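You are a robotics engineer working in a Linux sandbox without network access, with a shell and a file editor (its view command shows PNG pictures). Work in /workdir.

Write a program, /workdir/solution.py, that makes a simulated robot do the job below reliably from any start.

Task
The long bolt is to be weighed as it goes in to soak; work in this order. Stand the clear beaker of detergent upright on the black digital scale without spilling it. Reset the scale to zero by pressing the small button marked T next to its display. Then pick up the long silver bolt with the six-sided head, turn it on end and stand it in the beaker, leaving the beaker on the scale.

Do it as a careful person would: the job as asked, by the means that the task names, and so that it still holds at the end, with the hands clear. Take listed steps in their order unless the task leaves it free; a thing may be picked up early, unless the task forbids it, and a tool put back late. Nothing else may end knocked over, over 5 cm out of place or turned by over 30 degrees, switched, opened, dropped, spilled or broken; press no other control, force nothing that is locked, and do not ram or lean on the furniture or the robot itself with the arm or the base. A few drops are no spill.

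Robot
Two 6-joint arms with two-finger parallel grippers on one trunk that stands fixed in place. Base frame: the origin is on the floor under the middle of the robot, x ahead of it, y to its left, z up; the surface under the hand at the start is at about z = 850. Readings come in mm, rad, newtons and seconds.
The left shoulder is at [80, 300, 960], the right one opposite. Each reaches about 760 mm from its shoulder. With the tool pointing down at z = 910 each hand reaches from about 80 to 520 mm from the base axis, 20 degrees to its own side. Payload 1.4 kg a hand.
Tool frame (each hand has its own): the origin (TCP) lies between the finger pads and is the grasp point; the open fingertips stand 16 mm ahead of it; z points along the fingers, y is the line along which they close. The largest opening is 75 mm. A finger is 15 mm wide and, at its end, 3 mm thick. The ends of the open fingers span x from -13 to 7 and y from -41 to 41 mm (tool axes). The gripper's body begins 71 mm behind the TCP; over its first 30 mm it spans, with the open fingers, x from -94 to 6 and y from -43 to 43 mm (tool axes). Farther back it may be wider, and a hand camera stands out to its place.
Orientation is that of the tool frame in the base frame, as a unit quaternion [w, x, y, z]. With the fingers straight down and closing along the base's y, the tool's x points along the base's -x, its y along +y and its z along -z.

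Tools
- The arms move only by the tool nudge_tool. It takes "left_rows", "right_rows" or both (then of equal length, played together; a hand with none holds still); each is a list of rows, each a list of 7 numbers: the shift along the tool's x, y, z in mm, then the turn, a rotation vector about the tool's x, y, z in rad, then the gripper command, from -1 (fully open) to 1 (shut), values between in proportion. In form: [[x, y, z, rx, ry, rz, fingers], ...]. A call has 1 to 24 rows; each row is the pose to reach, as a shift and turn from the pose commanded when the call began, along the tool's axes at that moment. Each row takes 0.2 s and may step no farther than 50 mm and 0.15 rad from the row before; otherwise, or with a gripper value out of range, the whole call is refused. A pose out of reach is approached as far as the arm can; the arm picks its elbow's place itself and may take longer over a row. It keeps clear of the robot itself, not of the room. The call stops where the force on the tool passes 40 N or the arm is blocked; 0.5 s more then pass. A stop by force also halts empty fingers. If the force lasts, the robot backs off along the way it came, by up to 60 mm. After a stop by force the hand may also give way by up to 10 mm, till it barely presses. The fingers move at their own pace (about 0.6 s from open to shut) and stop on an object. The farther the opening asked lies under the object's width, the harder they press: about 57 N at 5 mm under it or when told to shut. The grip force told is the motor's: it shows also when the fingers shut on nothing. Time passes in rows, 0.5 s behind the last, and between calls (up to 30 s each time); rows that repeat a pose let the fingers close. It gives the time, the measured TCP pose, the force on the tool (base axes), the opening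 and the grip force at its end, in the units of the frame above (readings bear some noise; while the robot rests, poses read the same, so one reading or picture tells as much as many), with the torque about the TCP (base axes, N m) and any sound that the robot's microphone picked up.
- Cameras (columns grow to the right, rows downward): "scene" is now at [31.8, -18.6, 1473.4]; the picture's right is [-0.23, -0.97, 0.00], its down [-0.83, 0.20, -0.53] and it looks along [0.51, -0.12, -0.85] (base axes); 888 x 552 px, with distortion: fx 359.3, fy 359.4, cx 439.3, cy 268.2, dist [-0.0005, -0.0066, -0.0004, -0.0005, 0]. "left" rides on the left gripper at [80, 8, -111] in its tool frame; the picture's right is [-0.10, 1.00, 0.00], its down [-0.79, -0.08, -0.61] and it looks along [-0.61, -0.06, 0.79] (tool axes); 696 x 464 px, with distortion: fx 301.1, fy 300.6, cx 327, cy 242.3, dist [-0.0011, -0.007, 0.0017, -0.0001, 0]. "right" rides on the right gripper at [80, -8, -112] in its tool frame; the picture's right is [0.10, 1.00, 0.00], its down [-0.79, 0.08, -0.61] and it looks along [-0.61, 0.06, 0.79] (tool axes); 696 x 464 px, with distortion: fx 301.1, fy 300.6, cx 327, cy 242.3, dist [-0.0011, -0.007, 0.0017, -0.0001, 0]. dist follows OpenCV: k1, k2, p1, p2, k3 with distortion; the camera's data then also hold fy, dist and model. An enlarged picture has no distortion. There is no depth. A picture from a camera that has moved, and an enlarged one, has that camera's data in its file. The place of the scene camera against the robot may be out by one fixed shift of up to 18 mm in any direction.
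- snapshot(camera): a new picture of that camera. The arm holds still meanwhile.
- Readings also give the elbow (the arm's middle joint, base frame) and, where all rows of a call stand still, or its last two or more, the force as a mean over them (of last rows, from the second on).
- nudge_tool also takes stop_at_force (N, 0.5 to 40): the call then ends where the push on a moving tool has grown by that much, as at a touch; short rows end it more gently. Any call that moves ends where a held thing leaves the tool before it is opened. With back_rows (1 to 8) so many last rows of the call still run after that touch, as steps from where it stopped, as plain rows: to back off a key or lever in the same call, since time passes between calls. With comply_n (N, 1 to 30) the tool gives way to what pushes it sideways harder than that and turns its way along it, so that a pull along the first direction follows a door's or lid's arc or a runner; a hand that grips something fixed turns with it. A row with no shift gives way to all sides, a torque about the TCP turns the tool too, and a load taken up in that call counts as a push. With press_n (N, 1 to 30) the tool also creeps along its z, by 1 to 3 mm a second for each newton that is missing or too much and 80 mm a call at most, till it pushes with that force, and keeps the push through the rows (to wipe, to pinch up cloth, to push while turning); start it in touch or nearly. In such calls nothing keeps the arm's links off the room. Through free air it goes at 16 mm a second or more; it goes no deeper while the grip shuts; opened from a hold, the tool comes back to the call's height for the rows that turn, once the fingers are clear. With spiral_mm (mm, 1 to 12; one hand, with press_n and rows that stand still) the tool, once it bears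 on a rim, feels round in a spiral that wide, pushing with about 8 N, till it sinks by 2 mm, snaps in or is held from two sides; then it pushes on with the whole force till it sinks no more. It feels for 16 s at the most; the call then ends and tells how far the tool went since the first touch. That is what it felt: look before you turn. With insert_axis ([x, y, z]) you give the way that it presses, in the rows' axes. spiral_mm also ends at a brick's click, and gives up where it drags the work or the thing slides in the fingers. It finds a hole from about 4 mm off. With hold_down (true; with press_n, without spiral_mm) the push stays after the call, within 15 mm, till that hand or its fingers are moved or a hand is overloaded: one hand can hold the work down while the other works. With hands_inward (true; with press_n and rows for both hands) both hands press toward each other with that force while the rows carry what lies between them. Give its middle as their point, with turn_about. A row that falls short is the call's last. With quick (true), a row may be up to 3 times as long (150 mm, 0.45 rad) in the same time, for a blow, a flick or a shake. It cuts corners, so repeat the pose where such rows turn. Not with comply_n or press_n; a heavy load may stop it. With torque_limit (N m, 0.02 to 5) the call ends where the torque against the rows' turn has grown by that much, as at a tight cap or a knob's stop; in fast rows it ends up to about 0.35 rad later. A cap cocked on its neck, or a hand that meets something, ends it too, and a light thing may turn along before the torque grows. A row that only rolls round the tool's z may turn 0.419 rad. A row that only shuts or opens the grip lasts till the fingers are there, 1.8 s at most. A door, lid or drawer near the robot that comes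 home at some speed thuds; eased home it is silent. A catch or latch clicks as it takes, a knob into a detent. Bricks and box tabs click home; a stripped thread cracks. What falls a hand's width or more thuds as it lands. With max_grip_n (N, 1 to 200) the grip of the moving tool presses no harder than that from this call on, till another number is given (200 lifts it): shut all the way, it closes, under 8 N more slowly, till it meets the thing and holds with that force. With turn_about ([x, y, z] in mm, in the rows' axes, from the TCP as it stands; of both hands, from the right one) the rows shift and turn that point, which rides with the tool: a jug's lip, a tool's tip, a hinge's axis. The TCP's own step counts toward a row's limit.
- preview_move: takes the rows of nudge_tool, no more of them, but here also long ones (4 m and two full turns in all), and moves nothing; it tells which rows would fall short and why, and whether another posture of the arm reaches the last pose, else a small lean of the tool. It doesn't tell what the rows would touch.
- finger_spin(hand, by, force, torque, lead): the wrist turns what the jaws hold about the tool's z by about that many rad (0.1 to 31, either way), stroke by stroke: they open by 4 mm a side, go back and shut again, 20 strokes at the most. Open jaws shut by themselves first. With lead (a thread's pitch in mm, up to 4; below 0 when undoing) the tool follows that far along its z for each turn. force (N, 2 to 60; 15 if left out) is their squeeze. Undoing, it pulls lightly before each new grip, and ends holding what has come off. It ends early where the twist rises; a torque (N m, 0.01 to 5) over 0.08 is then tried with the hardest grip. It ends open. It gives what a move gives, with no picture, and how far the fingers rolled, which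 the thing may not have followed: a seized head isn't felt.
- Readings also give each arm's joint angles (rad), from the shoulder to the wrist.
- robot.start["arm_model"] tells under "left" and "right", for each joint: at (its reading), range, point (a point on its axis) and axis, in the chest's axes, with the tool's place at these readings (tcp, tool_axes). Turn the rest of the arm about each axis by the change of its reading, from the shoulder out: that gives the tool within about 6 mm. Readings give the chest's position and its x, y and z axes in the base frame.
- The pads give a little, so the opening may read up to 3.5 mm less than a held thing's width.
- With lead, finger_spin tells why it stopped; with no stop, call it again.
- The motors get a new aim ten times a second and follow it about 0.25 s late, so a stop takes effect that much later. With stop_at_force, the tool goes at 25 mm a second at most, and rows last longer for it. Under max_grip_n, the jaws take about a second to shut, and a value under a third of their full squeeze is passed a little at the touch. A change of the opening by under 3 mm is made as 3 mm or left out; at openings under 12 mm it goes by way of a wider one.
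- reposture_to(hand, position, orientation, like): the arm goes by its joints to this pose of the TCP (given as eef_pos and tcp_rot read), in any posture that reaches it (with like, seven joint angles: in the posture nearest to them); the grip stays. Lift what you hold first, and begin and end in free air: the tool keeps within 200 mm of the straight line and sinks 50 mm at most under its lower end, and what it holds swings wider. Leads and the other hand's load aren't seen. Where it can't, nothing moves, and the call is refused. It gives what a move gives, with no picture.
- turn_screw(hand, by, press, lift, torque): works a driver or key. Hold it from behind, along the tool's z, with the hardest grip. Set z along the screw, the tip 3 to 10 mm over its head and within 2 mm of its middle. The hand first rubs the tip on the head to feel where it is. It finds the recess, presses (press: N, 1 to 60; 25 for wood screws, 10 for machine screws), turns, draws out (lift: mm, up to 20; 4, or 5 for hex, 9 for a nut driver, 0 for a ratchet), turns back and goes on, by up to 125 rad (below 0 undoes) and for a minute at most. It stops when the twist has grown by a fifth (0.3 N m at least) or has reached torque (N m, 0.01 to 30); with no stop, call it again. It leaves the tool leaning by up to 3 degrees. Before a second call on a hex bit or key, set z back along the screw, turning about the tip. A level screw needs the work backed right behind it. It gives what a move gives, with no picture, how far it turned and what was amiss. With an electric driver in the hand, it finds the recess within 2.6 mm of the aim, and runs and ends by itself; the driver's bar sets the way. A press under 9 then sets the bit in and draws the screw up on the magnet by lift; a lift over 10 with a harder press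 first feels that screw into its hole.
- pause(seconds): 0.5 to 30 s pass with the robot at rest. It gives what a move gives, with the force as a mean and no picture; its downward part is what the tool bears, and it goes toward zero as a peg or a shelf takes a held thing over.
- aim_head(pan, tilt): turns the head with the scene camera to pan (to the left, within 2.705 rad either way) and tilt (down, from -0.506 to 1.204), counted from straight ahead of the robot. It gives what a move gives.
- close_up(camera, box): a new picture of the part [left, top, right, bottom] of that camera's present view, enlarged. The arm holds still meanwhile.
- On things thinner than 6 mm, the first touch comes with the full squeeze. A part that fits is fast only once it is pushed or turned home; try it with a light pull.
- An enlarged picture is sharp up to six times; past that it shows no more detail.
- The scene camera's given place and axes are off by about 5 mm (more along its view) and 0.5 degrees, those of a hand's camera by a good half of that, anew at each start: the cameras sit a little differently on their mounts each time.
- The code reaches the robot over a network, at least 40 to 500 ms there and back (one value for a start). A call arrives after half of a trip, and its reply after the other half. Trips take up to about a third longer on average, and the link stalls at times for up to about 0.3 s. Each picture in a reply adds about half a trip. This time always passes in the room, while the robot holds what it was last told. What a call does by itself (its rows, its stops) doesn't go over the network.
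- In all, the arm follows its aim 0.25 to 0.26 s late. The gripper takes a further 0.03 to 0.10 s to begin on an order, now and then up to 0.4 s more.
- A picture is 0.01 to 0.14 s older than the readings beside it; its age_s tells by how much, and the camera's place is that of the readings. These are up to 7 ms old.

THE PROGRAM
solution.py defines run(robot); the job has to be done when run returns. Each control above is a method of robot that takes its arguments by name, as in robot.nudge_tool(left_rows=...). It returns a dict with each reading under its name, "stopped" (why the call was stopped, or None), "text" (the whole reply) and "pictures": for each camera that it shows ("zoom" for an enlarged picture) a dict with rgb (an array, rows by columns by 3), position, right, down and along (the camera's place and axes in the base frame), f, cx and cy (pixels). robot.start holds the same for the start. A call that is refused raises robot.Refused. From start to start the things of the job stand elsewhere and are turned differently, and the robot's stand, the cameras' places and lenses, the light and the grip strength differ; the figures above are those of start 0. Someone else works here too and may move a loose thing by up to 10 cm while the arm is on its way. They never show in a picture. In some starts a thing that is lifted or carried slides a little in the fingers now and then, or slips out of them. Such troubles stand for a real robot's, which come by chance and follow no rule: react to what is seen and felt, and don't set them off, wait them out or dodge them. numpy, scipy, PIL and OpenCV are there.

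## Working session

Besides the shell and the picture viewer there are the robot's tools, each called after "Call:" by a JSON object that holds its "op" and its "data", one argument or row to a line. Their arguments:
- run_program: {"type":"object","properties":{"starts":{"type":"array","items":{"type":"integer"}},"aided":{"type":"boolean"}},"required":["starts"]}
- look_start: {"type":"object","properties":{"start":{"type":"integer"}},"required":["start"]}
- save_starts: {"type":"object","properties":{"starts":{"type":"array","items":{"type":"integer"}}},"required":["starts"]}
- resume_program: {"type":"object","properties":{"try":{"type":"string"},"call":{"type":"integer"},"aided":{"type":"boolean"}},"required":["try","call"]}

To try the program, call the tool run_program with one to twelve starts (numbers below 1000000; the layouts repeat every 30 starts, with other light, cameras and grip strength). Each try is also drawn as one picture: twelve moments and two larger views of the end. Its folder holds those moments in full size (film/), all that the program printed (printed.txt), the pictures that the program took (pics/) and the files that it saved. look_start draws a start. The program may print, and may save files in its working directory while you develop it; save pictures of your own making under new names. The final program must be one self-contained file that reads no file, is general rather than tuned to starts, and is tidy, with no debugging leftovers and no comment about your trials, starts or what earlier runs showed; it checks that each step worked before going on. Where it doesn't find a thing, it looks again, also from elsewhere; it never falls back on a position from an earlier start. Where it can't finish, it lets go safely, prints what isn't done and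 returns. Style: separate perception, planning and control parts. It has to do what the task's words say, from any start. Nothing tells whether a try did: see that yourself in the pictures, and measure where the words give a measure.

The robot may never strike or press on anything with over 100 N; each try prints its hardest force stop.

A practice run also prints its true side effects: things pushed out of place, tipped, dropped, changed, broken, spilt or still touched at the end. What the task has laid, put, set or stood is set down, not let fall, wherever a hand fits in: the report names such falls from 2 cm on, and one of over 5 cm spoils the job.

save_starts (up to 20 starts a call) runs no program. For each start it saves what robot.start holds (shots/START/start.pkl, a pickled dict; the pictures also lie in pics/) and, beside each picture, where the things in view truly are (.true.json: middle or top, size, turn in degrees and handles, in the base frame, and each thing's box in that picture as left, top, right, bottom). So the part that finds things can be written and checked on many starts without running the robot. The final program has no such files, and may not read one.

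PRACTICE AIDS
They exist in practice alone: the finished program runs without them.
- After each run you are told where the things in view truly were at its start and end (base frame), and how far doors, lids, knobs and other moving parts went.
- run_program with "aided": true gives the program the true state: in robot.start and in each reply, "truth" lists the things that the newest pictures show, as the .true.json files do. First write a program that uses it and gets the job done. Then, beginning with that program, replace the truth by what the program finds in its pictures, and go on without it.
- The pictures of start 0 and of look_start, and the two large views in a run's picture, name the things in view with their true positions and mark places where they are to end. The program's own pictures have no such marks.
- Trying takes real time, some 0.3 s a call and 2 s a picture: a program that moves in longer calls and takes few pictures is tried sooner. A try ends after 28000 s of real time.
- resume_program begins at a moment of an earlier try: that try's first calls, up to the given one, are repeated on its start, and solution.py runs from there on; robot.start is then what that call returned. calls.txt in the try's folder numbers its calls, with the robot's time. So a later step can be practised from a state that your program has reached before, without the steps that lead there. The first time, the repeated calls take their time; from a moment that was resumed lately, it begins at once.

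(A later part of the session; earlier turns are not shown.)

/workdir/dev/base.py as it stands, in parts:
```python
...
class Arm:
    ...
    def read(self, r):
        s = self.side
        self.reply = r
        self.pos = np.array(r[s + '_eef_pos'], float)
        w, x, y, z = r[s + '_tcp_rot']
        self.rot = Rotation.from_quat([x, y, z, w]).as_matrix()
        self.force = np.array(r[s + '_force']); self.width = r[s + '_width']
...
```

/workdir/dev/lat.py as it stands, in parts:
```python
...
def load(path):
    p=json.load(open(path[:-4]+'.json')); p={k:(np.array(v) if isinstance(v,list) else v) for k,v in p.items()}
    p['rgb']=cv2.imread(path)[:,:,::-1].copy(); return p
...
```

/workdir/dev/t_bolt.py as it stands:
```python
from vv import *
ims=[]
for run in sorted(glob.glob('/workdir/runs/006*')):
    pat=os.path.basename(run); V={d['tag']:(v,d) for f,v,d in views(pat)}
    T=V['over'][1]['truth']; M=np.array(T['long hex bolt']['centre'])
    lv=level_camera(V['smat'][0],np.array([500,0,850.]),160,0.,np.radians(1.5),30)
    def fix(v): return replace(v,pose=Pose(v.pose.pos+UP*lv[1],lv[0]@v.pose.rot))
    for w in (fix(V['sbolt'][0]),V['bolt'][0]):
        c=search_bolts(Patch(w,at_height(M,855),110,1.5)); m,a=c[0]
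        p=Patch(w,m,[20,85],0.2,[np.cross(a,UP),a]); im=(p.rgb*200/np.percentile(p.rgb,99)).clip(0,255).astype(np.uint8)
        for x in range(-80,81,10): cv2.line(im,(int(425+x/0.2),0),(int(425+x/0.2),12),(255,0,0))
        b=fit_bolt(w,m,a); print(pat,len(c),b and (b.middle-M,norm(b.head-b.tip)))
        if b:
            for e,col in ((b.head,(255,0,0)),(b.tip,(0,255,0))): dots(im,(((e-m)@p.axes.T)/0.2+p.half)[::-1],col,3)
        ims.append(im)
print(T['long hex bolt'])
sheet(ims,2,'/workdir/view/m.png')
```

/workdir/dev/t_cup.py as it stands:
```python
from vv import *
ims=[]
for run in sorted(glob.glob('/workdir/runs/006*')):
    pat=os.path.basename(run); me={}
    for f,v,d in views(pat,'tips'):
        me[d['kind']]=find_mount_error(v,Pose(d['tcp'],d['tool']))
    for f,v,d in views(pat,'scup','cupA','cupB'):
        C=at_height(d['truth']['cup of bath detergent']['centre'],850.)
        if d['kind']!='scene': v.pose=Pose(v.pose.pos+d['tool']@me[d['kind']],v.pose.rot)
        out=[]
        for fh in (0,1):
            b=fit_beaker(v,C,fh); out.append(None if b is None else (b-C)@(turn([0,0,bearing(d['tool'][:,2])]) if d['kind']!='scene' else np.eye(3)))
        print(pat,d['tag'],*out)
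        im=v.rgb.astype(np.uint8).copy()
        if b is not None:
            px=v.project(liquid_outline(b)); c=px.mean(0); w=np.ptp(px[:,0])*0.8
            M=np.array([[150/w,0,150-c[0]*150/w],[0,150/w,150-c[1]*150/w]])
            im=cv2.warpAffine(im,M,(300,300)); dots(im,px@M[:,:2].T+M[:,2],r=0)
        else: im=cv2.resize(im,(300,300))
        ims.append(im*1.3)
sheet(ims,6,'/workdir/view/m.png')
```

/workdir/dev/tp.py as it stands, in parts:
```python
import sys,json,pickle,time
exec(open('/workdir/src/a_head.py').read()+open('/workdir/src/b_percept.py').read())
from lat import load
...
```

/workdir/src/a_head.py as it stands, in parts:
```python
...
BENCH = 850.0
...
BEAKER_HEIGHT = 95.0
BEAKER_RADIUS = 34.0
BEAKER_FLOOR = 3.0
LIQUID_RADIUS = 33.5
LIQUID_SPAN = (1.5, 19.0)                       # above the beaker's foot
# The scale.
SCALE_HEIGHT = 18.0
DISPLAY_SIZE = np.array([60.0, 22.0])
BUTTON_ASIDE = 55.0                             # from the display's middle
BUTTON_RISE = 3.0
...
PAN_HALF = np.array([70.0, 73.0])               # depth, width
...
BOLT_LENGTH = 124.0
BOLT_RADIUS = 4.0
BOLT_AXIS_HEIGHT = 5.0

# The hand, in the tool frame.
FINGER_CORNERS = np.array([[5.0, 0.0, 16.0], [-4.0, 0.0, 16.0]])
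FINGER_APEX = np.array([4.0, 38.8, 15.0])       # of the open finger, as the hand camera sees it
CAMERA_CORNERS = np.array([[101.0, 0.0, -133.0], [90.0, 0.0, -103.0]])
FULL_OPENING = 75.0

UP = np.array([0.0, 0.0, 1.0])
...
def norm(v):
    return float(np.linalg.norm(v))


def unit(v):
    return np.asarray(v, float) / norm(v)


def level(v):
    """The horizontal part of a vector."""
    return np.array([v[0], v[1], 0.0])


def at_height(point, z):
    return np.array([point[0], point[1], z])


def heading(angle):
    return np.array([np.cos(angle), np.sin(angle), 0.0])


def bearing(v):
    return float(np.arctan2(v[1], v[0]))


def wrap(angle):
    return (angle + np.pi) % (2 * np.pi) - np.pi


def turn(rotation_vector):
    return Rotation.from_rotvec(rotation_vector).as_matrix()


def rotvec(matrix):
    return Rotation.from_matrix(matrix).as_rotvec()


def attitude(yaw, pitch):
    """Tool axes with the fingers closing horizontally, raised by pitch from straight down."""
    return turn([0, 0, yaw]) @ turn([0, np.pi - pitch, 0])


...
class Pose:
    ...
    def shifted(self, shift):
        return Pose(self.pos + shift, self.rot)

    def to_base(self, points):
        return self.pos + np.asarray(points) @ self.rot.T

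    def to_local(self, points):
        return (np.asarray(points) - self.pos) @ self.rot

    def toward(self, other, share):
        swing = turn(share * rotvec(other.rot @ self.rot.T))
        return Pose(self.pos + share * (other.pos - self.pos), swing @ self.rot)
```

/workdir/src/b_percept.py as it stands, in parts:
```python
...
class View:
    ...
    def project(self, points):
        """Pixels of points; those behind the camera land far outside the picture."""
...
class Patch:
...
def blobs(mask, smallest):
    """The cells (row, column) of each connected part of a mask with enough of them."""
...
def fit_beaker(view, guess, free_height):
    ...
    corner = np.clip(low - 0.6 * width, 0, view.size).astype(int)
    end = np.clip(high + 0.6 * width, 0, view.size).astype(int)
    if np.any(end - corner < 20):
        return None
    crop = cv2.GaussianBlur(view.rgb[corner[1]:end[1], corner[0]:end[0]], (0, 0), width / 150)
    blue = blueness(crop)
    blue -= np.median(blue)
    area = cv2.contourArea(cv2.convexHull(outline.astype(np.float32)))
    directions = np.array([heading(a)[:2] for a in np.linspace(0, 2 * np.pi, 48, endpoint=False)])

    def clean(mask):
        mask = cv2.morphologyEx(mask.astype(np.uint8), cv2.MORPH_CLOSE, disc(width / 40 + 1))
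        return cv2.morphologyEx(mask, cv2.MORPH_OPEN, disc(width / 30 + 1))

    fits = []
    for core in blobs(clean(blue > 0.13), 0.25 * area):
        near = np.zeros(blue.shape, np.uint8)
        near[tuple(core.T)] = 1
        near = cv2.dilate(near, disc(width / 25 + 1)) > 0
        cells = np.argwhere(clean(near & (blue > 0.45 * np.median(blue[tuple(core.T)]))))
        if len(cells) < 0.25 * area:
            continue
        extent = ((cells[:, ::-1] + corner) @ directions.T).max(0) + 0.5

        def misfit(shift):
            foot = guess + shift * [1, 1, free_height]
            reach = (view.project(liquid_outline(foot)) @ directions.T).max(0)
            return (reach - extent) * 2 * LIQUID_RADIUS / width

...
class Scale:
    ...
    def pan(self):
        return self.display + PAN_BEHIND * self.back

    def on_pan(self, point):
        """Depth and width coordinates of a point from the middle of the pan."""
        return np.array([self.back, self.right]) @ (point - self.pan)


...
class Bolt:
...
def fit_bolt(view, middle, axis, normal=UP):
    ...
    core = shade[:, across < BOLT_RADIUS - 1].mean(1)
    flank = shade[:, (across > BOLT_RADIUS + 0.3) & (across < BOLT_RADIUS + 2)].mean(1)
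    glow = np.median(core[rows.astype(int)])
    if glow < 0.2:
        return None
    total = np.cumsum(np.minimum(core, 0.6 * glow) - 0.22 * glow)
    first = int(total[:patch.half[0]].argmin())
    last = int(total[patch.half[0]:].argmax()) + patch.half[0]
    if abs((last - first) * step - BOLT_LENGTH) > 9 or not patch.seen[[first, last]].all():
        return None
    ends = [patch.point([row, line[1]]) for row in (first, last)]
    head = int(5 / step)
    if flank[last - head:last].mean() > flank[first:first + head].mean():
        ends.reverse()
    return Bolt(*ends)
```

View /workdir/view/m.png

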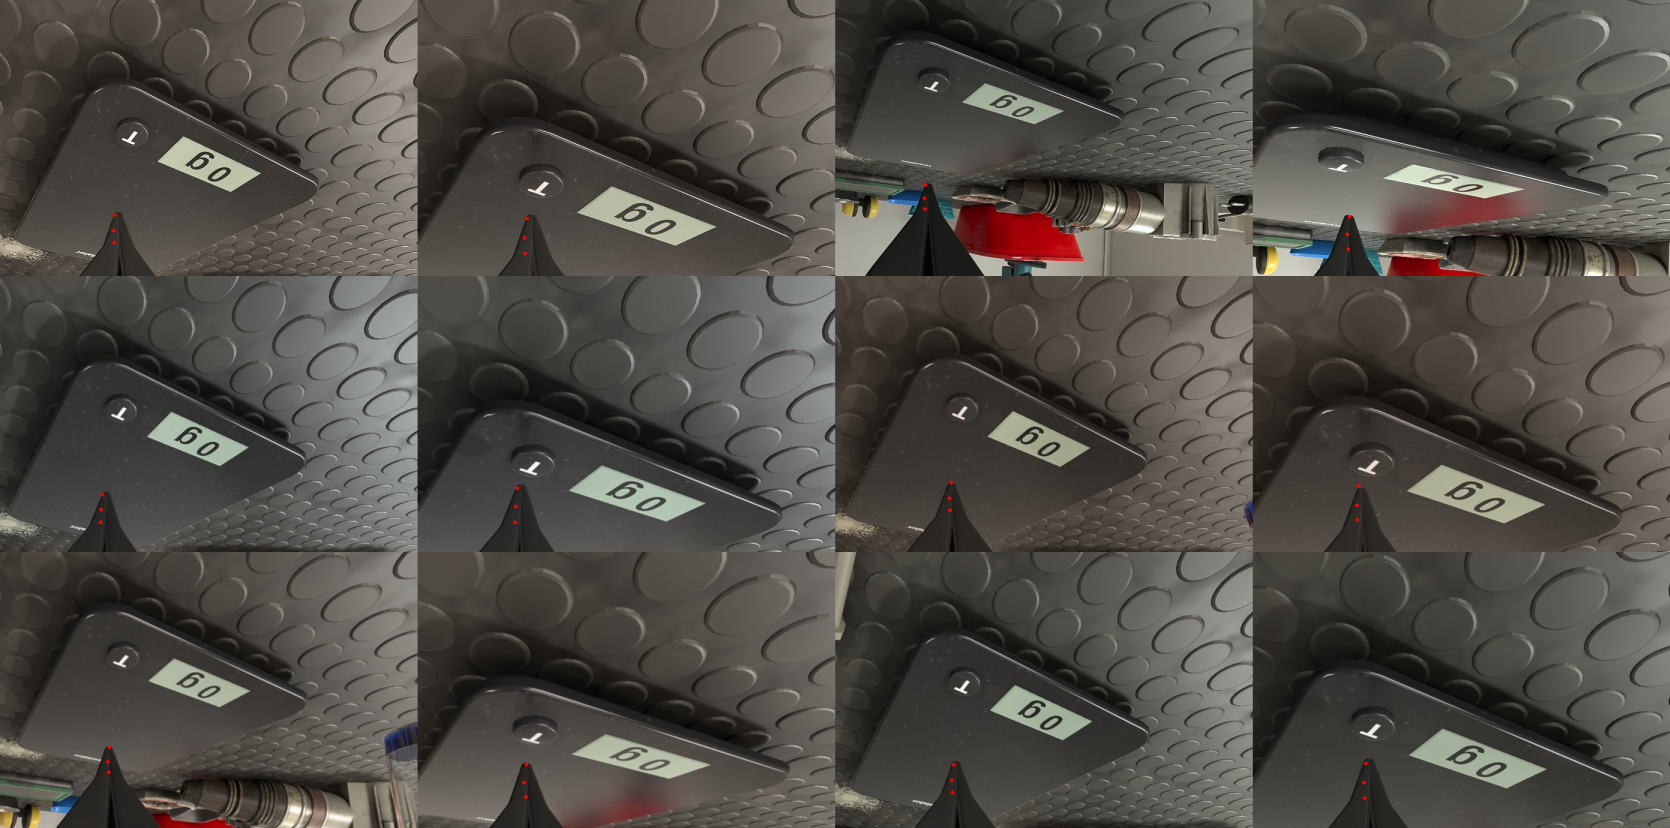

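```bash
cd /workdir; python - <<'E'
import re
a=open('src/a_head.py').read()
a=a.replace("FINGER_APEX = np.array([4.0, 38.8, 15.0])       #","FINGER_APEX = np.array([5.5, 40.1, 16.0])       #")
a=a.replace("LIQUID_RADIUS = 33.5","LIQUID_RADIUS = 34.0")
a=a.replace("SCALE_HEIGHT = 18.0\n","SCALE_HEIGHT = 18.0\nSCALE_SPAN = np.array([[-128.0, -85.0], [92.0, 85.0]])      # depth and width from the pan's middle\n")
a=a.replace("BOLT_RADIUS = 4.0\n","BOLT_RADIUS = 4.0\nBOLT_HEAD_RADIUS = 7.0\n")
a=a.replace("FULL_OPENING = 75.0","""HAND_HULL = np.array([*itertools.product((-94, -44, 6), (-43, 0, 43), (-71, -110)),
                      *itertools.product((-85, -44, 0), (-40, 40), (-170,)),
                      *itertools.product((55, 95), (-30, 30), (-105, -135))], float)
FULL_OPENING = 75.0""")
open('src/a_head.py','w').write(a)

b=open('src/b_percept.py').read()
b=b.replace("""    directions = np.array([heading(a)[:2] for a in np.linspace(0, 2 * np.pi, 48, endpoint=False)])

""","""    directions = np.array([heading(a)[:2] for a in np.linspace(0, 2 * np.pi, 48, endpoint=False)])
    if unit(view.pose.pos - guess)[2] < 0.45:       # seen so flat, the surface mirrors the room
        upward = unit(view.project(guess + UP) - view.project(guess))
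        directions = directions[directions @ upward < 0.15]

""")
b=b.replace("blobs(clean(blue > 0.13), 0.25 * area)","blobs(clean(blue > 0.13), 0.15 * area)").replace("len(cells) < 0.25 * area","len(cells) < 0.15 * area")
b=b.replace("""        return np.array([self.back, self.right]) @ (point - self.pan)
""","""        return (point - self.pan) @ np.array([self.back, self.right]).T

    def pan_point(self, depth, width):
        return self.pan + depth * self.back + width * self.right

    def covers(self, points, margin=0.0):
        \"\"\"Whether points lie over the scale, or within margin of it.\"\"\"
        places = self.on_pan(points)
        return np.all((places > SCALE_SPAN[0] - margin) & (places < SCALE_SPAN[1] + margin), axis=-1)
""")
old=b[b.index("    if abs((last - first) * step - BOLT_LENGTH) > 9"):]
new='''    if not patch.seen[[first, last]].all():
        return None
    ends = [patch.point([row, line[1]]) for row in (first, last)]
    head = int(8 / step)
    if flank[last - head:last].mean() > flank[first:first + head].mean():
        ends.reverse()
    for end, radius in zip(ends, (BOLT_HEAD_RADIUS, BOLT_RADIUS)):
        sight = end - view.pose.pos      # seen aslant, an end face juts out past the end
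        end += unit(middle - end) * (0.5 + radius * abs((sight @ axis) / (sight @ normal)))
    return Bolt(*ends) if abs(norm(ends[1] - ends[0]) - BOLT_LENGTH) < 7 else None
'''
b=b.replace(old,new)
open('src/b_percept.py','w').write(b)
E
cat > src/c_kin.py <<'E'


# ---------------------------------------------------------------------------------------------
# Planning
# ---------------------------------------------------------------------------------------------

class Kinematics:
    """Joint angles of one arm: base yaw, shoulder, elbow, wrist pitch, wrist yaw, roll.

    The tool is not quite where it is read to be: the joints differ from their readings by bend,
    and the whole arm is shifted by trim. Poses are the real ones unless they are called readings."""

    STRAIGHTEST_ELBOW = 0.17

    def __init__(self, model, chest):
        used = [0, 1, 3, 4, 5, 6]
        self.points = np.array(model['point'])[used] + chest
        self.axes = np.array([unit(model['axis'][joint]) for joint in used])
        self.at = np.array(model['at'])[used]
        self.limits = np.array(model['range'])[used]
        self.home = Pose(np.array(model['tcp']) + chest, turn(rotvec(np.array(model['tool_axes']).T)))
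        self.bend, self.trim = np.zeros(6), np.zeros(3)
        base, shoulder, elbow, wrist, swivel, roll = self.points
        centre = roll + self.axes[5] * ((swivel - roll) @ self.axes[5])
        self.foot = at_height(base, shoulder[2])
        self.lengths = [norm(b - a) for a, b in itertools.pairwise(
            [self.foot, shoulder, elbow, wrist, centre])]
        self.centre = self.home.to_local(centre)
        angles, axes = self._solve(self.home)
        self.signs = np.sign((axes * self.axes).sum(1))
        self.zeros = self.at - self.signs * angles
        self.limits[2, 0] = self.zeros[2] + self.STRAIGHTEST_ELBOW

    def _solve(self, pose):
        crank, upper, fore, link = self.lengths
        centre = pose.to_base(self.centre) - self.foot
        yaw = bearing(centre)
        out, side = heading(yaw), heading(yaw + np.pi / 2)
        across, along = pose.rot[:, 0], pose.rot[:, 2]
        dip = np.arctan2(-along[2], along @ out)
        neck = np.cos(dip) * out - np.sin(dip) * UP
        hinge = -np.sin(dip) * out - np.cos(dip) * UP
        span = centre - link * neck - crank * out
        cosine = np.clip((span @ span - upper ** 2 - fore ** 2) / (2 * upper * fore), -1, 1)
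        elbow = np.arccos(cosine)
        shoulder = (np.arctan2(-span[2], span @ out)
                    - np.arctan2(fore * np.sin(elbow), upper + fore * cosine))
        swing = np.arctan2(-along @ side, along @ neck)
        roll = np.arctan2(-pose.rot[:, 1] @ hinge, across @ hinge)
        return (np.array([yaw, shoulder, elbow, wrap(dip - shoulder - elbow), swing, roll]),
                np.array([UP, side, side, side, hinge, along]))

    def _inverse(self, reading):
        return self.zeros + self.signs * self._solve(reading)[0]

    def _forward(self, joints):
        pos, rot = self.home.pos, self.home.rot
        swings = turn(self.axes * (joints - self.at)[:, None])
        for point, swing in zip(self.points[::-1], swings[::-1]):
            pos, rot = point + swing @ (pos - point), swing @ rot
        return Pose(pos, rot)

    def joints(self, pose):
        return self._inverse(pose.shifted(-self.trim)) - self.bend

    def pose(self, joints):
        return self._forward(joints + self.bend).shifted(self.trim)

    def actual(self, reading):
        return self.pose(self._inverse(reading))

    def reading(self, pose):
        return self._forward(self.joints(pose))

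    def calibrate(self, reading, pose):
        """Bend the wrist and shift the arm so that this reading means this pose."""
        joints = self._inverse(reading)
        self.bend[3:] = least_squares(
            lambda wrist: rotvec(self._forward(joints + np.r_[0, 0, 0, wrist]).rot @ pose.rot.T),
            np.zeros(3)).x
        self.trim = pose.pos - self._forward(joints + self.bend).pos

    def slack(self, *poses):
        """The least angle that any joint has left at these poses; below 0 if out of reach."""
        joints = np.array([self.joints(pose) for pose in poses])
        return min((joints - self.limits[:, 0]).min(), (self.limits[:, 1] - joints).min())

    def strain(self, *poses):
        """A cost of poses near the limits of the joints, where the arm is hard to steer."""
        slack = self.slack(*poses)
        return (max(0.35 - slack, 0) / 0.1) ** 2 if slack > 0.03 else np.inf

    def azimuth(self, point):
        return bearing(point - self.trim - self.foot)

    def outpost(self, azimuth, radius, z):
        """The point at that azimuth and distance from the arm's base, at height z."""
        return at_height(self.foot + radius * heading(azimuth), z)


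# --- Paths

def lowest(pose, load=()):
    """Height of the lowest point of the hand and of what it holds (points in the tool frame)."""
    return pose.to_base(np.vstack([FINGER_CORNERS, CAMERA_CORNERS, *load]))[:, 2].min()


def straight_path(start, goal, step, swing=0.1):
    """Poses along a straight line, at most step and swing apart, easing in and out."""
    rows = max(norm(goal.pos - start.pos) / step, norm(rotvec(goal.rot @ start.rot.T)) / swing)
    paces = np.ones(max(int(np.ceil(rows)), 1))
    if len(paces) > 1:
        paces = np.r_[0.5, paces, 0.5]
    return [start.toward(goal, share) for share in np.cumsum(paces) / paces.sum()]


def arched_path(kin, start, goal, floor, step, load=()):
    """Poses of a move by the joints that rises above floor first and comes down only at its end."""
    def raised(joints):
        joints = joints.copy()
        while lowest(kin.pose(joints), load) < floor and joints[1] > kin.limits[1, 0] + 0.1:
            joints[1] -= 0.02
        return joints

    first, last = kin.joints(start), kin.joints(goal)
    corners = [first, *map(raised, np.linspace(raised(first), raised(last), 9)), last]
    dense = [kin.pose(joints) for a, b in itertools.pairwise(corners)
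             for joints in np.linspace(a, b, 21)[1:]]
    gaps = [max(norm(b.pos - a.pos) / step, norm(rotvec(b.rot @ a.rot.T)) / 0.11) + 1e-9
            for a, b in itertools.pairwise([start, *dense])]
    progress = np.cumsum(gaps)
    paces = np.r_[0.5, np.ones(int(progress[-1]) + 1), 0.5]
    marks = np.cumsum(paces) / paces.sum() * progress[-1]
    return [dense[min(index, len(dense) - 1)] for index in np.searchsorted(progress, marks)]
E
cat > src/d_plan.py <<'E'


def cheapest(options):
    """The plan of the cheapest (cost, plan) pair, or None if every cost is infinite."""
    cost, plan = min(options, key=lambda option: option[0], default=(np.inf, None))
    return plan if cost < np.inf else None


# --- The beaker is taken from the side, the hand pointing straight out from its shoulder.

GRIP_HEIGHT = 66.0          # above the beaker's foot, unless the hand camera needs more room
STAND_OFF = 58.0            # from the beaker's axis, before and after the grip
CARRY_HEIGHT = 22.0         # of the beaker's foot above the pan


@dataclass
class Carry:
    side: str
    pitch: float
    depth: float            # the beaker's place on the pan
    width: float


def beaker_hold(kin, foot, pitch, back=0.0, up=0.0):
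    yaw = kin.azimuth(foot)
    rot = attitude(yaw, pitch)
    height = max(GRIP_HEIGHT, 16 - lowest(Pose(np.zeros(3), rot)))
    return Pose(foot + (height + up) * UP - back * heading(yaw), rot)


def beaker_lookout(kin, foot):
    yaw = kin.azimuth(foot)
    return Pose(foot + 140 * UP - 100 * heading(yaw), attitude(yaw, np.radians(40)))


def plan_carry(kins, foot, scale):
    """The arm, its pitch and a place as near the middle of the pan as it reaches with ease."""
    room = PAN_HALF - BEAKER_RADIUS
    options = []
    for (side, kin), degrees in itertools.product(kins.items(), range(56, 77, 2)):
        pitch = np.radians(degrees)
        taking = kin.strain(beaker_lookout(kin, foot), beaker_hold(kin, foot, pitch),
                            beaker_hold(kin, foot, pitch, back=STAND_OFF))
        if taking == np.inf:
            continue
        for depth, width in itertools.product(np.linspace(-room[0], 0, 8),
                                              np.linspace(-room[1], room[1], 9)):
            spot = scale.pan_point(depth, width)
            setting = kin.strain(beaker_hold(kin, spot, pitch),
                                 beaker_hold(kin, spot, pitch, up=CARRY_HEIGHT))
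            cost = taking + setting + (depth ** 2 + width ** 2) / 14 ** 2 + ((degrees - 58) / 7) ** 2
            options.append((cost, Carry(side, pitch, depth, width)))
    return cheapest(options)


# --- The button is pressed from above with the corner of the shut fingers.

def button_touch(kin, button, pitch):
    rot = attitude(kin.azimuth(button), pitch)
    return Pose(button - rot @ FINGER_CORNERS[0], rot)


def plan_press(kins, scale, beaker):
    """The arm and its pitch."""
    options = []
    for (side, kin), degrees in itertools.product(kins.items(), range(30, 61, 3)):
        touch = button_touch(kin, scale.button, np.radians(degrees))
        if hand_clears(touch, scale, beaker):
            cost = kin.strain(touch, touch.shifted(50 * UP)) + ((degrees - 45) / 12) ** 2
            options.append((cost + (side == 'left'), (side, np.radians(degrees))))
    return cheapest(options)


def hand_clears(pose, scale, beaker):
    """Whether the hand keeps off the beaker, the scale and low things on the bench."""
    hull = pose.to_base(HAND_HULL)
    fingers = pose.to_base([[0, -20, 16], [0, 20, 16], [-15, -25, -25], [-15, 25, -25]])
    points = np.vstack([hull, fingers])
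    at_beaker = ((np.linalg.norm((points - beaker)[:, :2], axis=1) < BEAKER_RADIUS + 28)
                 & (points[:, 2] < beaker[2] + BEAKER_HEIGHT + 20))
    at_scale = scale.covers(points, 4.0) & (points[:, 2] < scale.pan[2] - 3)
    return not (at_beaker.any() or at_scale.any() or hull[:, 2].min() < BENCH + 40)


# --- The bolt is pinched just under its head, so that it hangs head up once the hand is level.
# --- Where no hand can take it so, it is first laid round by its middle.

PINCH_POINT = np.array([0.5, 0.0, 12.0])        # in the tool frame
NECK = 17.0                                     # from the end of the head to the pinch
PINCH_OPENING = 28.0


@dataclass
class Pinch:
    side: str
    along: float            # from the end of the head
    sense: int              # 1 where the tool's x points to the bolt's tip, else -1
    slant: float            # of the fingers toward the tool's x
    cant: float             # of the fingers round the bolt

    def pose(self, bolt):
        """The pose at which the fingertips touch what the bolt lies on."""
        axis = self.sense * unit(level(bolt.axis))
        rot = (turn(self.cant * axis) @ np.array([axis, np.cross(-UP, axis), -UP]).T
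               @ turn([0, self.slant, 0]))
        pose = Pose(bolt.head + self.along * bolt.axis - rot @ PINCH_POINT, rot)
        sunk = bolt.middle[2] - BOLT_AXIS_HEIGHT - lowest(pose)
        return pose.shifted((sunk + (BOLT_RADIUS + 3) * abs(np.sin(self.cant))) * UP)

    def lookout(self, bolt):
        """The pose from which the hand camera sees the whole bolt."""
        rot = self.pose(bolt).rot
        sight = rot @ [0, 0, 75] if abs(self.slant) < 0.5 else 70 * unit(rot[:, 2] - UP)
        return Pose(bolt.middle - sight, rot)

    def cost(self, kins, bolt, scale, beaker):
        pose = self.pose(bolt)
        strain = kins[self.side].strain(pose, pose.shifted(45 * UP))
        if strain == np.inf or not hand_clears(pose, scale, beaker):
            return np.inf
        lookout = self.lookout(bolt)
        if kins[self.side].slack(lookout) < 0 or not hand_clears(lookout, scale, beaker):
            return np.inf
        return strain + (self.cant / np.radians(6)) ** 2

    def held(self, bolt):
        """The bolt in the tool frame."""
        return Bolt(*self.pose(bolt).to_local([bolt.head, bolt.tip]))


@dataclass
class Insertion:
    """The bolt goes into the beaker along its own axis, its tip leading away from the robot."""
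    hover: Pose
    seated: Pose


def plan_insertion(kin, held, beaker):
    """(cost, Insertion) for a bolt held like that (tool frame)."""
    yaw = kin.azimuth(beaker)
    slant = np.arctan2(held.axis[2], held.axis[0])
    depth = BEAKER_HEIGHT - BEAKER_FLOOR
    options = [(np.inf, None)]
    for lean in np.radians(np.arange(-14, 19, 2)):
        rot = attitude(yaw, np.pi / 2 - slant + lean)
        tip = beaker + BEAKER_FLOOR * UP + depth / 2 * np.tan(lean) * heading(yaw)
        seated = Pose(tip - rot @ held.tip, rot)
        hover = seated.shifted(-(depth + 24) / np.cos(lean) * (rot @ held.axis))
        room = lowest(seated) - beaker[2]
        if room > 16:
            cost = (kin.strain(seated, hover) + ((lean - np.radians(3)) / np.radians(7)) ** 2
                    + (max(32 - room, 0) / 10) ** 2)
            options.append((cost, Insertion(hover, seated)))
    return min(options, key=lambda option: option[0])


def neck_pinches(kins, beaker):
    """Each pinch under the head from which the bolt can be stood in the beaker, with a cost."""
    sample = Bolt(np.zeros(3), BOLT_LENGTH * heading(0.0))
    for side, slant in itertools.product(kins, np.radians([-4, 2, 8, 14, 20])):
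        pinch = Pinch(side, NECK, 1, slant, 0.0)
        cost = plan_insertion(kins[side], pinch.held(sample), beaker)[0]
        if cost < np.inf:
            yield cost, pinch


def plan_neck_pinch(kins, bolt, scale, beaker, dearest):
    options = []
    for (onward, upright), cant in itertools.product(neck_pinches(kins, beaker),
                                                     np.radians([-14, -7, 0, 7, 14])):
        pinch = replace(upright, cant=cant)
        cost = pinch.cost(kins, bolt, scale, beaker)
        options.append((onward + cost if cost < dearest else np.inf, pinch))
    return cheapest(options)


def plan_relay(kins, bolt, scale, beaker, bare):
    """A pinch at the middle and a place to lay the bolt; bare holds points of the free mat."""
    pinches = []
    for side, sense, slant, cant in itertools.product(
            kins, (1, -1), np.radians(np.arange(-56, 17, 8)), np.radians(np.arange(-20, 21, 5))):
        pinch = Pinch(side, BOLT_LENGTH / 2 - 4, sense, slant, cant)
        cost = pinch.cost(kins, bolt, scale, beaker) + (slant / np.radians(22)) ** 2
        if cost < np.inf:
            pinches.append((cost, pinch))
    onward = sorted(neck_pinches(kins, beaker), key=lambda option: option[0])[:3]
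    surround = np.array(list(itertools.product(np.linspace(-90, 90, 9), (-45, -15, 15, 45), (0,))))
    places = []
    for x, y, yaw in itertools.product(np.arange(330, 481, 25), np.arange(-280, 281, 40),
                                       np.radians(np.arange(75, 286, 15))):
        middle = np.array([x, y, BENCH + BOLT_AXIS_HEIGHT])
        if bare.query(middle + surround @ turn([0, 0, yaw]).T)[0].max() < 30:
            laid = Bolt(*(middle + np.outer([-0.5, 0.5], BOLT_LENGTH * heading(yaw))))
            cost = min((cost + pinch.cost(kins, laid, scale, beaker) for cost, pinch in onward),
                       default=np.inf)
            if cost < np.inf:
                places.append((cost + norm(middle - bolt.middle) / 200, laid))
    pinches, places = (sorted(found, key=lambda option: option[0])[:count]
                       for found, count in ((pinches, 14), (places, 70)))
    return cheapest((taking + placing + pinch.cost(kins, laid, scale, beaker), (pinch, laid))
                    for (taking, pinch), (placing, laid) in itertools.product(pinches, places))
E
cat > dev/t_plan.py <<'E'
import sys,json,pickle,time
exec(''.join(open(f'/workdir/src/{n}.py').read() for n in ('a_head','b_percept','c_kin','d_plan')))
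from scipy.spatial import cKDTree
np.set_printoptions(precision=0,suppress=True,linewidth=200)
S=pickle.load(open('/workdir/shots/0/start.pkl','rb'))
kins={s:Kinematics(S['arm_model'][s],np.array(S['chest position'])) for s in ('left','right')}
def world(s):
    T={x['name']:x for x in json.load(open(f'/workdir/shots/{s%30}/pics/000_scene.true.json'))['things']}
    B=np.array(T['small digital scale tare button']['handles'][0]); sc=Scale(B+[0,55,-3],B,np.array([0,-1.,0]))
    C=at_height(T['cup of bath detergent']['centre'],850.); M=at_height(T['long hex bolt']['centre'],855.); a=heading(np.radians(T['long hex bolt']['yaw']))
    g=np.array([[x,y,850] for x in np.arange(B[0]-300,800,27) for y in np.arange(B[1]-210,400,27)]); g=g[~sc.covers(g,10)]
    return sc,C,Bolt(M-62*a,M+62*a),cKDTree(g)
D=lambda x:int(round(np.degrees(x)))
if __name__=='__main__':
  for s in range(30):
    sc,C,bo,bare=world(s); t0=time.time()
    c=plan_carry(kins,C,sc)
    if c is None: print(s,'NO CARRY',C,sc.pan); continue
    k=kins[c.side]; spot=sc.pan_point(c.depth,c.width); p=plan_press(kins,sc,spot)
    out=f"{s} {c.side[0]} {D(c.pitch)} off({c.depth:.0f},{c.width:.0f}) sl {k.slack(beaker_hold(k,C,c.pitch,back=STAND_OFF),beaker_hold(k,C,c.pitch)):.2f} {k.slack(beaker_hold(k,spot,c.pitch)):.2f} | press {p[0][0]} {D(p[1])} | bolt {bo.middle[:2]} {D(bearing(bo.axis))}"
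    pi=plan_neck_pinch(kins,bo,sc,spot,8)
    if pi is None:
        r=plan_relay(kins,bo,sc,spot,bare)
        if r is None: print(out,'NO RELAY'); continue
        out+=f" RELAY {r[0].side[0]} s{r[0].sense} a{D(r[0].slant)} b{D(r[0].cant)} c{r[0].cost(kins,bo,sc,spot):.1f} to {r[1].middle[:2]} {D(bearing(r[1].axis))}"; bo=r[1]; pi=plan_neck_pinch(kins,bo,sc,spot,8)
    if pi is None: print(out,'NO NECK'); continue
    co,ins=plan_insertion(kins[pi.side],pi.held(bo),spot)
    print(out,f"NECK {pi.side[0]} a{D(pi.slant)} b{D(pi.cant)} c{pi.cost(kins,bo,sc,spot):.1f} ins {co:.1f} pitch {D(np.arccos(-ins.seated.rot[2,2]))} t{time.time()-t0:.1f}")
E
cd dev; python t_plan.py; python t_cup.py | cut -c1-80; python t_bolt.py
```

```text
0 l 68 off(-10,-10) sl 0.37 0.39 | press r 45 | bolt [451. -87.] -124 NECK l a14 b14 c5.4 ins 0.0 pitch 80 t0.3
1 l 64 off(-5,0) sl 0.56 0.42 | press r 45 | bolt [ 412. -204.] -163 NECK r a-4 b0 c0.1 ins 4.2 pitch 84 t0.2
2 l 64 off(-5,0) sl 0.58 0.42 | press r 45 | bolt [ 478. -194.] 156 NECK r a-4 b-7 c2.7 ins 4.2 pitch 84 t0.2
3 l 60 off(0,0) sl 0.49 0.47 | press r 45 | bolt [411. -99.] 102 NECK r a14 b0 c0.0 ins 0.0 pitch 80 t0.3
4 r 64 off(-5,0) sl 1.13 0.39 | press r 45 | bolt [ 514. -104.] 78 NECK r a20 b0 c4.5 ins 0.1 pitch 74 t0.3
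5 l 68 off(-10,-10) sl 0.41 0.39 | press r 45 | bolt [ 436. -120.] -178 RELAY r s1 a-8 b0 c0.0 to [380.   0.] -120 NECK l a14 b0 c0.1 ins 0.0 pitch 80 t1.1
6 l 58 off(-5,0) sl 0.35 0.43 | press r 45 | bolt [468. -81.] 105 NECK r a20 b0 c0.8 ins 0.0 pitch 74 t0.3
7 r 58 off(0,0) sl 0.59 0.42 | press r 45 | bolt [ 527. -153.] 178 RELAY r s1 a-16 b0 c0.0 to [ 405. -160.] 105 NECK r a14 b0 c0.0 ins 0.0 pitch 80 t1.6
8 r 58 off(0,0) sl 1.11 0.42 | press r 45 | bolt [ 537. -236.] 96 NECK r a8 b-7 c1.8 ins 0.2 pitch 82 t0.3
9 r 58 off(0,0) sl 1.16 0.62 | press r 45 | bolt [ 479. -271.] 120 NECK r a2 b-7 c1.5 ins 1.5 pitch 84 t0.3
10 r 58 off(0,0) sl 0.85 0.42 | press r 45 | bolt [ 518. -205.] -145 RELAY r s1 a-16 b0 c0.0 to [ 405. -200.] 105 NECK r a14 b0 c0.0 ins 0.0 pitch 80 t1.6
11 l 60 off(0,0) sl 0.34 0.47 | press r 45 | bolt [480.  32.] -62 RELAY l s-1 a-16 b0 c0.0 to [430.  80.] -105 NECK l a14 b0 c0.0 ins 0.0 pitch 80 t1.5
12 r 64 off(-5,0) sl 0.80 0.39 | press r 45 | bolt [ 524. -101.] -123 RELAY r s1 a-24 b0 c0.0 to [ 405. -200.] 105 NECK r a14 b0 c0.0 ins 0.0 pitch 80 t1.3
006_start1 scup [-1.4  9.1  0. ] [ 2.3 10.9 -5.2]
006_start1 cupA [-6.2 -0.3  0. ] [-1.3 -0.6 -4.2]
006_start1 cupB [-14.9  -0.    0. ] [-0.1 -0.2 -6.3]
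006_start13 scup [ 8.  -4.2  0. ] [11. -3. -4.]
006_start13 cupA None [  2.6   0.6 -13.7]
006_start13 cupB None [  9.    0.8 -20.8]
006_start19 scup [-4.2 -5.   0. ] [ 0.6 -3.1 -7.5]
006_start19 cupA None [ 0.4 -8.4 11.8]
006_start19 cupB None [-3.1 -6.8 15.6]
006_start2 scup [21.6  6.4  0. ] [17.6  4.7  5.1]
006_start2 cupA None [ 0.5 -3.3 14.4]
006_start2 cupB None [-3.2 -0.7 15.4]
006_start21 scup [28.1  7.   0. ] [18.4  3.7 10.8]
006_start21 cupA [ 2.1 -1.8  0. ] [ 0.3 -1.7  1.4]
006_start21 cupB [ 1.8 -1.5  0. ] [-1.6 -1.3  1.3]
006_start7 scup [4.1 5.8 0. ] [ 22.4  15.8 -28.1]
006_start7 cupA [11.8 -5.2  0. ] [ 6.2 -4.7  4.4]
006_start7 cupB None [ 0.6 -2.7 10.5]
006_start1 1 (array([-3. , -1.6, -1. ]), 122.75920339973706)
006_start1 1 (array([-2.3,  2.4, -1. ]), 124.39324211824861)
006_start13 1 (array([-1. , -4.3, -1. ]), 123.19666692360701)
006_start13 1 (array([-6.3,  0.3, -1. ]), 128.78739020753795)
006_start19 1 (array([-2.4, -1.6, -1. ]), 123.14222951054973)
006_start19 1 (array([ 1.3,  0.7, -1. ]), 124.25990826026161)
006_start2 1 (array([ 3.7,  3.9, -1. ]), 123.33645253290062)
006_start2 1 (array([ 2.5,  0.7, -1. ]), 126.94559546305221)
006_start21 1 (array([ 4.5, -1.7, -1. ]), 124.09275075895513)
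006_start21 1 (array([ 1.5, -0.8, -1. ]), 127.60733725910333)
006_start7 1 (array([ 5.9, -2.8, -1. ]), 123.47875904371783)
006_start7 1 (array([ 4.3, -1.4, -1. ]), 130.47817032902884)
{'name': 'long hex bolt', 'centre': [527.0, -153.0, 856.0], 'size': [124.0, 14.0, 12.0], 'yaw': 178.0, 'tilt': 0, 'foot_top_z': [850.0, 862.0]}Traceback (most recent call last):
  File "/workdir/dev/t_plan.py", line 20, in <module>
    out=f"{s} {c.side[0]} {D(c.pitch)} off({c.depth:.0f},{c.width:.0f}) sl {k.slack(beaker_hold(k,C,c.pitch,back=STAND_OFF),beaker_hold(k,C,c.pitch)):.2f} {k.slack(beaker_hold(k,spot,c.pitch)):.2f} | press {p[0][0]} {D(p[1])} | bolt {bo.middle[:2]} {D(bearing(bo.axis))}"
                                                                                                                                                                                                               ~^^^
TypeError: 'NoneType' object is not subscriptable
```

```bash
cd /workdir; python - <<'E'
d=open('src/d_plan.py').read()
d=d.replace("if hand_clears(touch, scale, beaker):","if hand_clears(touch, scale, beaker, floor=BENCH + 17):")
d=d.replace("def hand_clears(pose, scale, beaker):","def hand_clears(pose, scale, beaker, floor=BENCH + 40):").replace("hull[:, 2].min() < BENCH + 40)","hull[:, 2].min() < floor)")
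open('src/d_plan.py','w').write(d)
b=open('src/b_percept.py').read()
b=b.replace("- BOLT_LENGTH) < 7 else","- BOLT_LENGTH) < 9 else")
open('src/b_percept.py','w').write(b)
E
cd dev; sed -i 's/for s in range(30)/for s in range(int(sys.argv[1]),30)/' t_plan.py; python t_plan.py 13
```

```text
13 r 76 off(-31,10) sl 0.92 0.32 | press r 51 | bolt [ 468. -219.] 96 NECK r a14 b0 c0.4 ins 0.3 pitch 82 t0.3
14 r 58 off(0,0) sl 0.69 0.42 | press r 45 | bolt [ 456. -112.] 123 NECK r a8 b-7 c1.4 ins 0.2 pitch 82 t0.3
15 r 58 off(0,0) sl 0.66 0.76 | press r 45 | bolt [ 401. -137.] 112 NECK r a14 b0 c0.0 ins 0.0 pitch 80 t0.3
16 r 58 off(0,0) sl 0.96 0.42 | press r 45 | bolt [ 360. -111.] -101 NECK r a2 b0 c0.7 ins 1.5 pitch 84 t0.3
17 r 58 off(0,0) sl 1.13 0.42 | press r 45 | bolt [ 423. -257.] -168 NECK r a-4 b0 c0.1 ins 4.2 pitch 84 t0.3
18 r 68 off(-10,0) sl 1.02 0.39 | press r 45 | bolt [460. -62.] -123 NECK l a14 b14 c5.4 ins 0.2 pitch 82 t0.3
19 r 58 off(0,0) sl 0.94 0.42 | press r 45 | bolt [ 426. -123.] -171 NECK r a-4 b-7 c2.9 ins 4.2 pitch 84 t0.3
20 l 60 off(0,0) sl 0.70 0.47 | press r 45 | bolt [439.   3.] -99 NECK l a20 b0 c0.6 ins 0.0 pitch 74 t0.2
21 l 72 off(-21,-10) sl 0.71 0.39 | press r 45 | bolt [ 564. -255.] 159 RELAY r s1 a-24 b0 c0.0 to [ 405. -200.] 105 NECK r a14 b0 c0.0 ins 0.0 pitch 80 t1.2
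22 r 58 off(0,0) sl 0.58 0.42 | press r 45 | bolt [ 498. -191.] 56 RELAY r s-1 a-16 b0 c0.0 to [ 480. -200.] 90 NECK r a20 b0 c0.0 ins 0.0 pitch 74 t1.7
23 r 58 off(0,0) sl 0.49 0.62 | press r 45 | bolt [ 455. -237.] 104 NECK r a8 b0 c0.7 ins 0.2 pitch 82 t0.3
24 r 58 off(0,0) sl 0.48 0.42 | press r 45 | bolt [ 504. -120.] 90 NECK r a20 b0 c0.0 ins 0.0 pitch 74 t0.3
25 l 68 off(-10,-10) sl 0.47 0.39 | press r 45 | bolt [ 559. -210.] -159 RELAY r s1 a-24 b0 c0.0 to [430.   0.] -105 NECK l a14 b0 c0.0 ins 0.0 pitch 80 t1.3
26 r 58 off(0,0) sl 0.56 0.42 | press r 45 | bolt [ 445. -108.] 153 NECK r a-4 b-7 c1.4 ins 4.2 pitch 84 t0.3
27 l 66 off(-15,-10) sl 0.25 0.37 | press r 45 | bolt [ 394. -123.] 174 NECK r a2 b-7 c2.4 ins 4.8 pitch 86 t0.3
28 r 58 off(0,0) sl 1.03 0.42 | press r 45 | bolt [382. -62.] 175 NECK r a2 b-7 c3.2 ins 1.5 pitch 84 t0.3
29 r 58 off(0,0) sl 1.14 0.42 | press r 45 | bolt [387. -74.] 137 NECK r a14 b-7 c1.4 ins 0.0 pitch 80 t0.3
```

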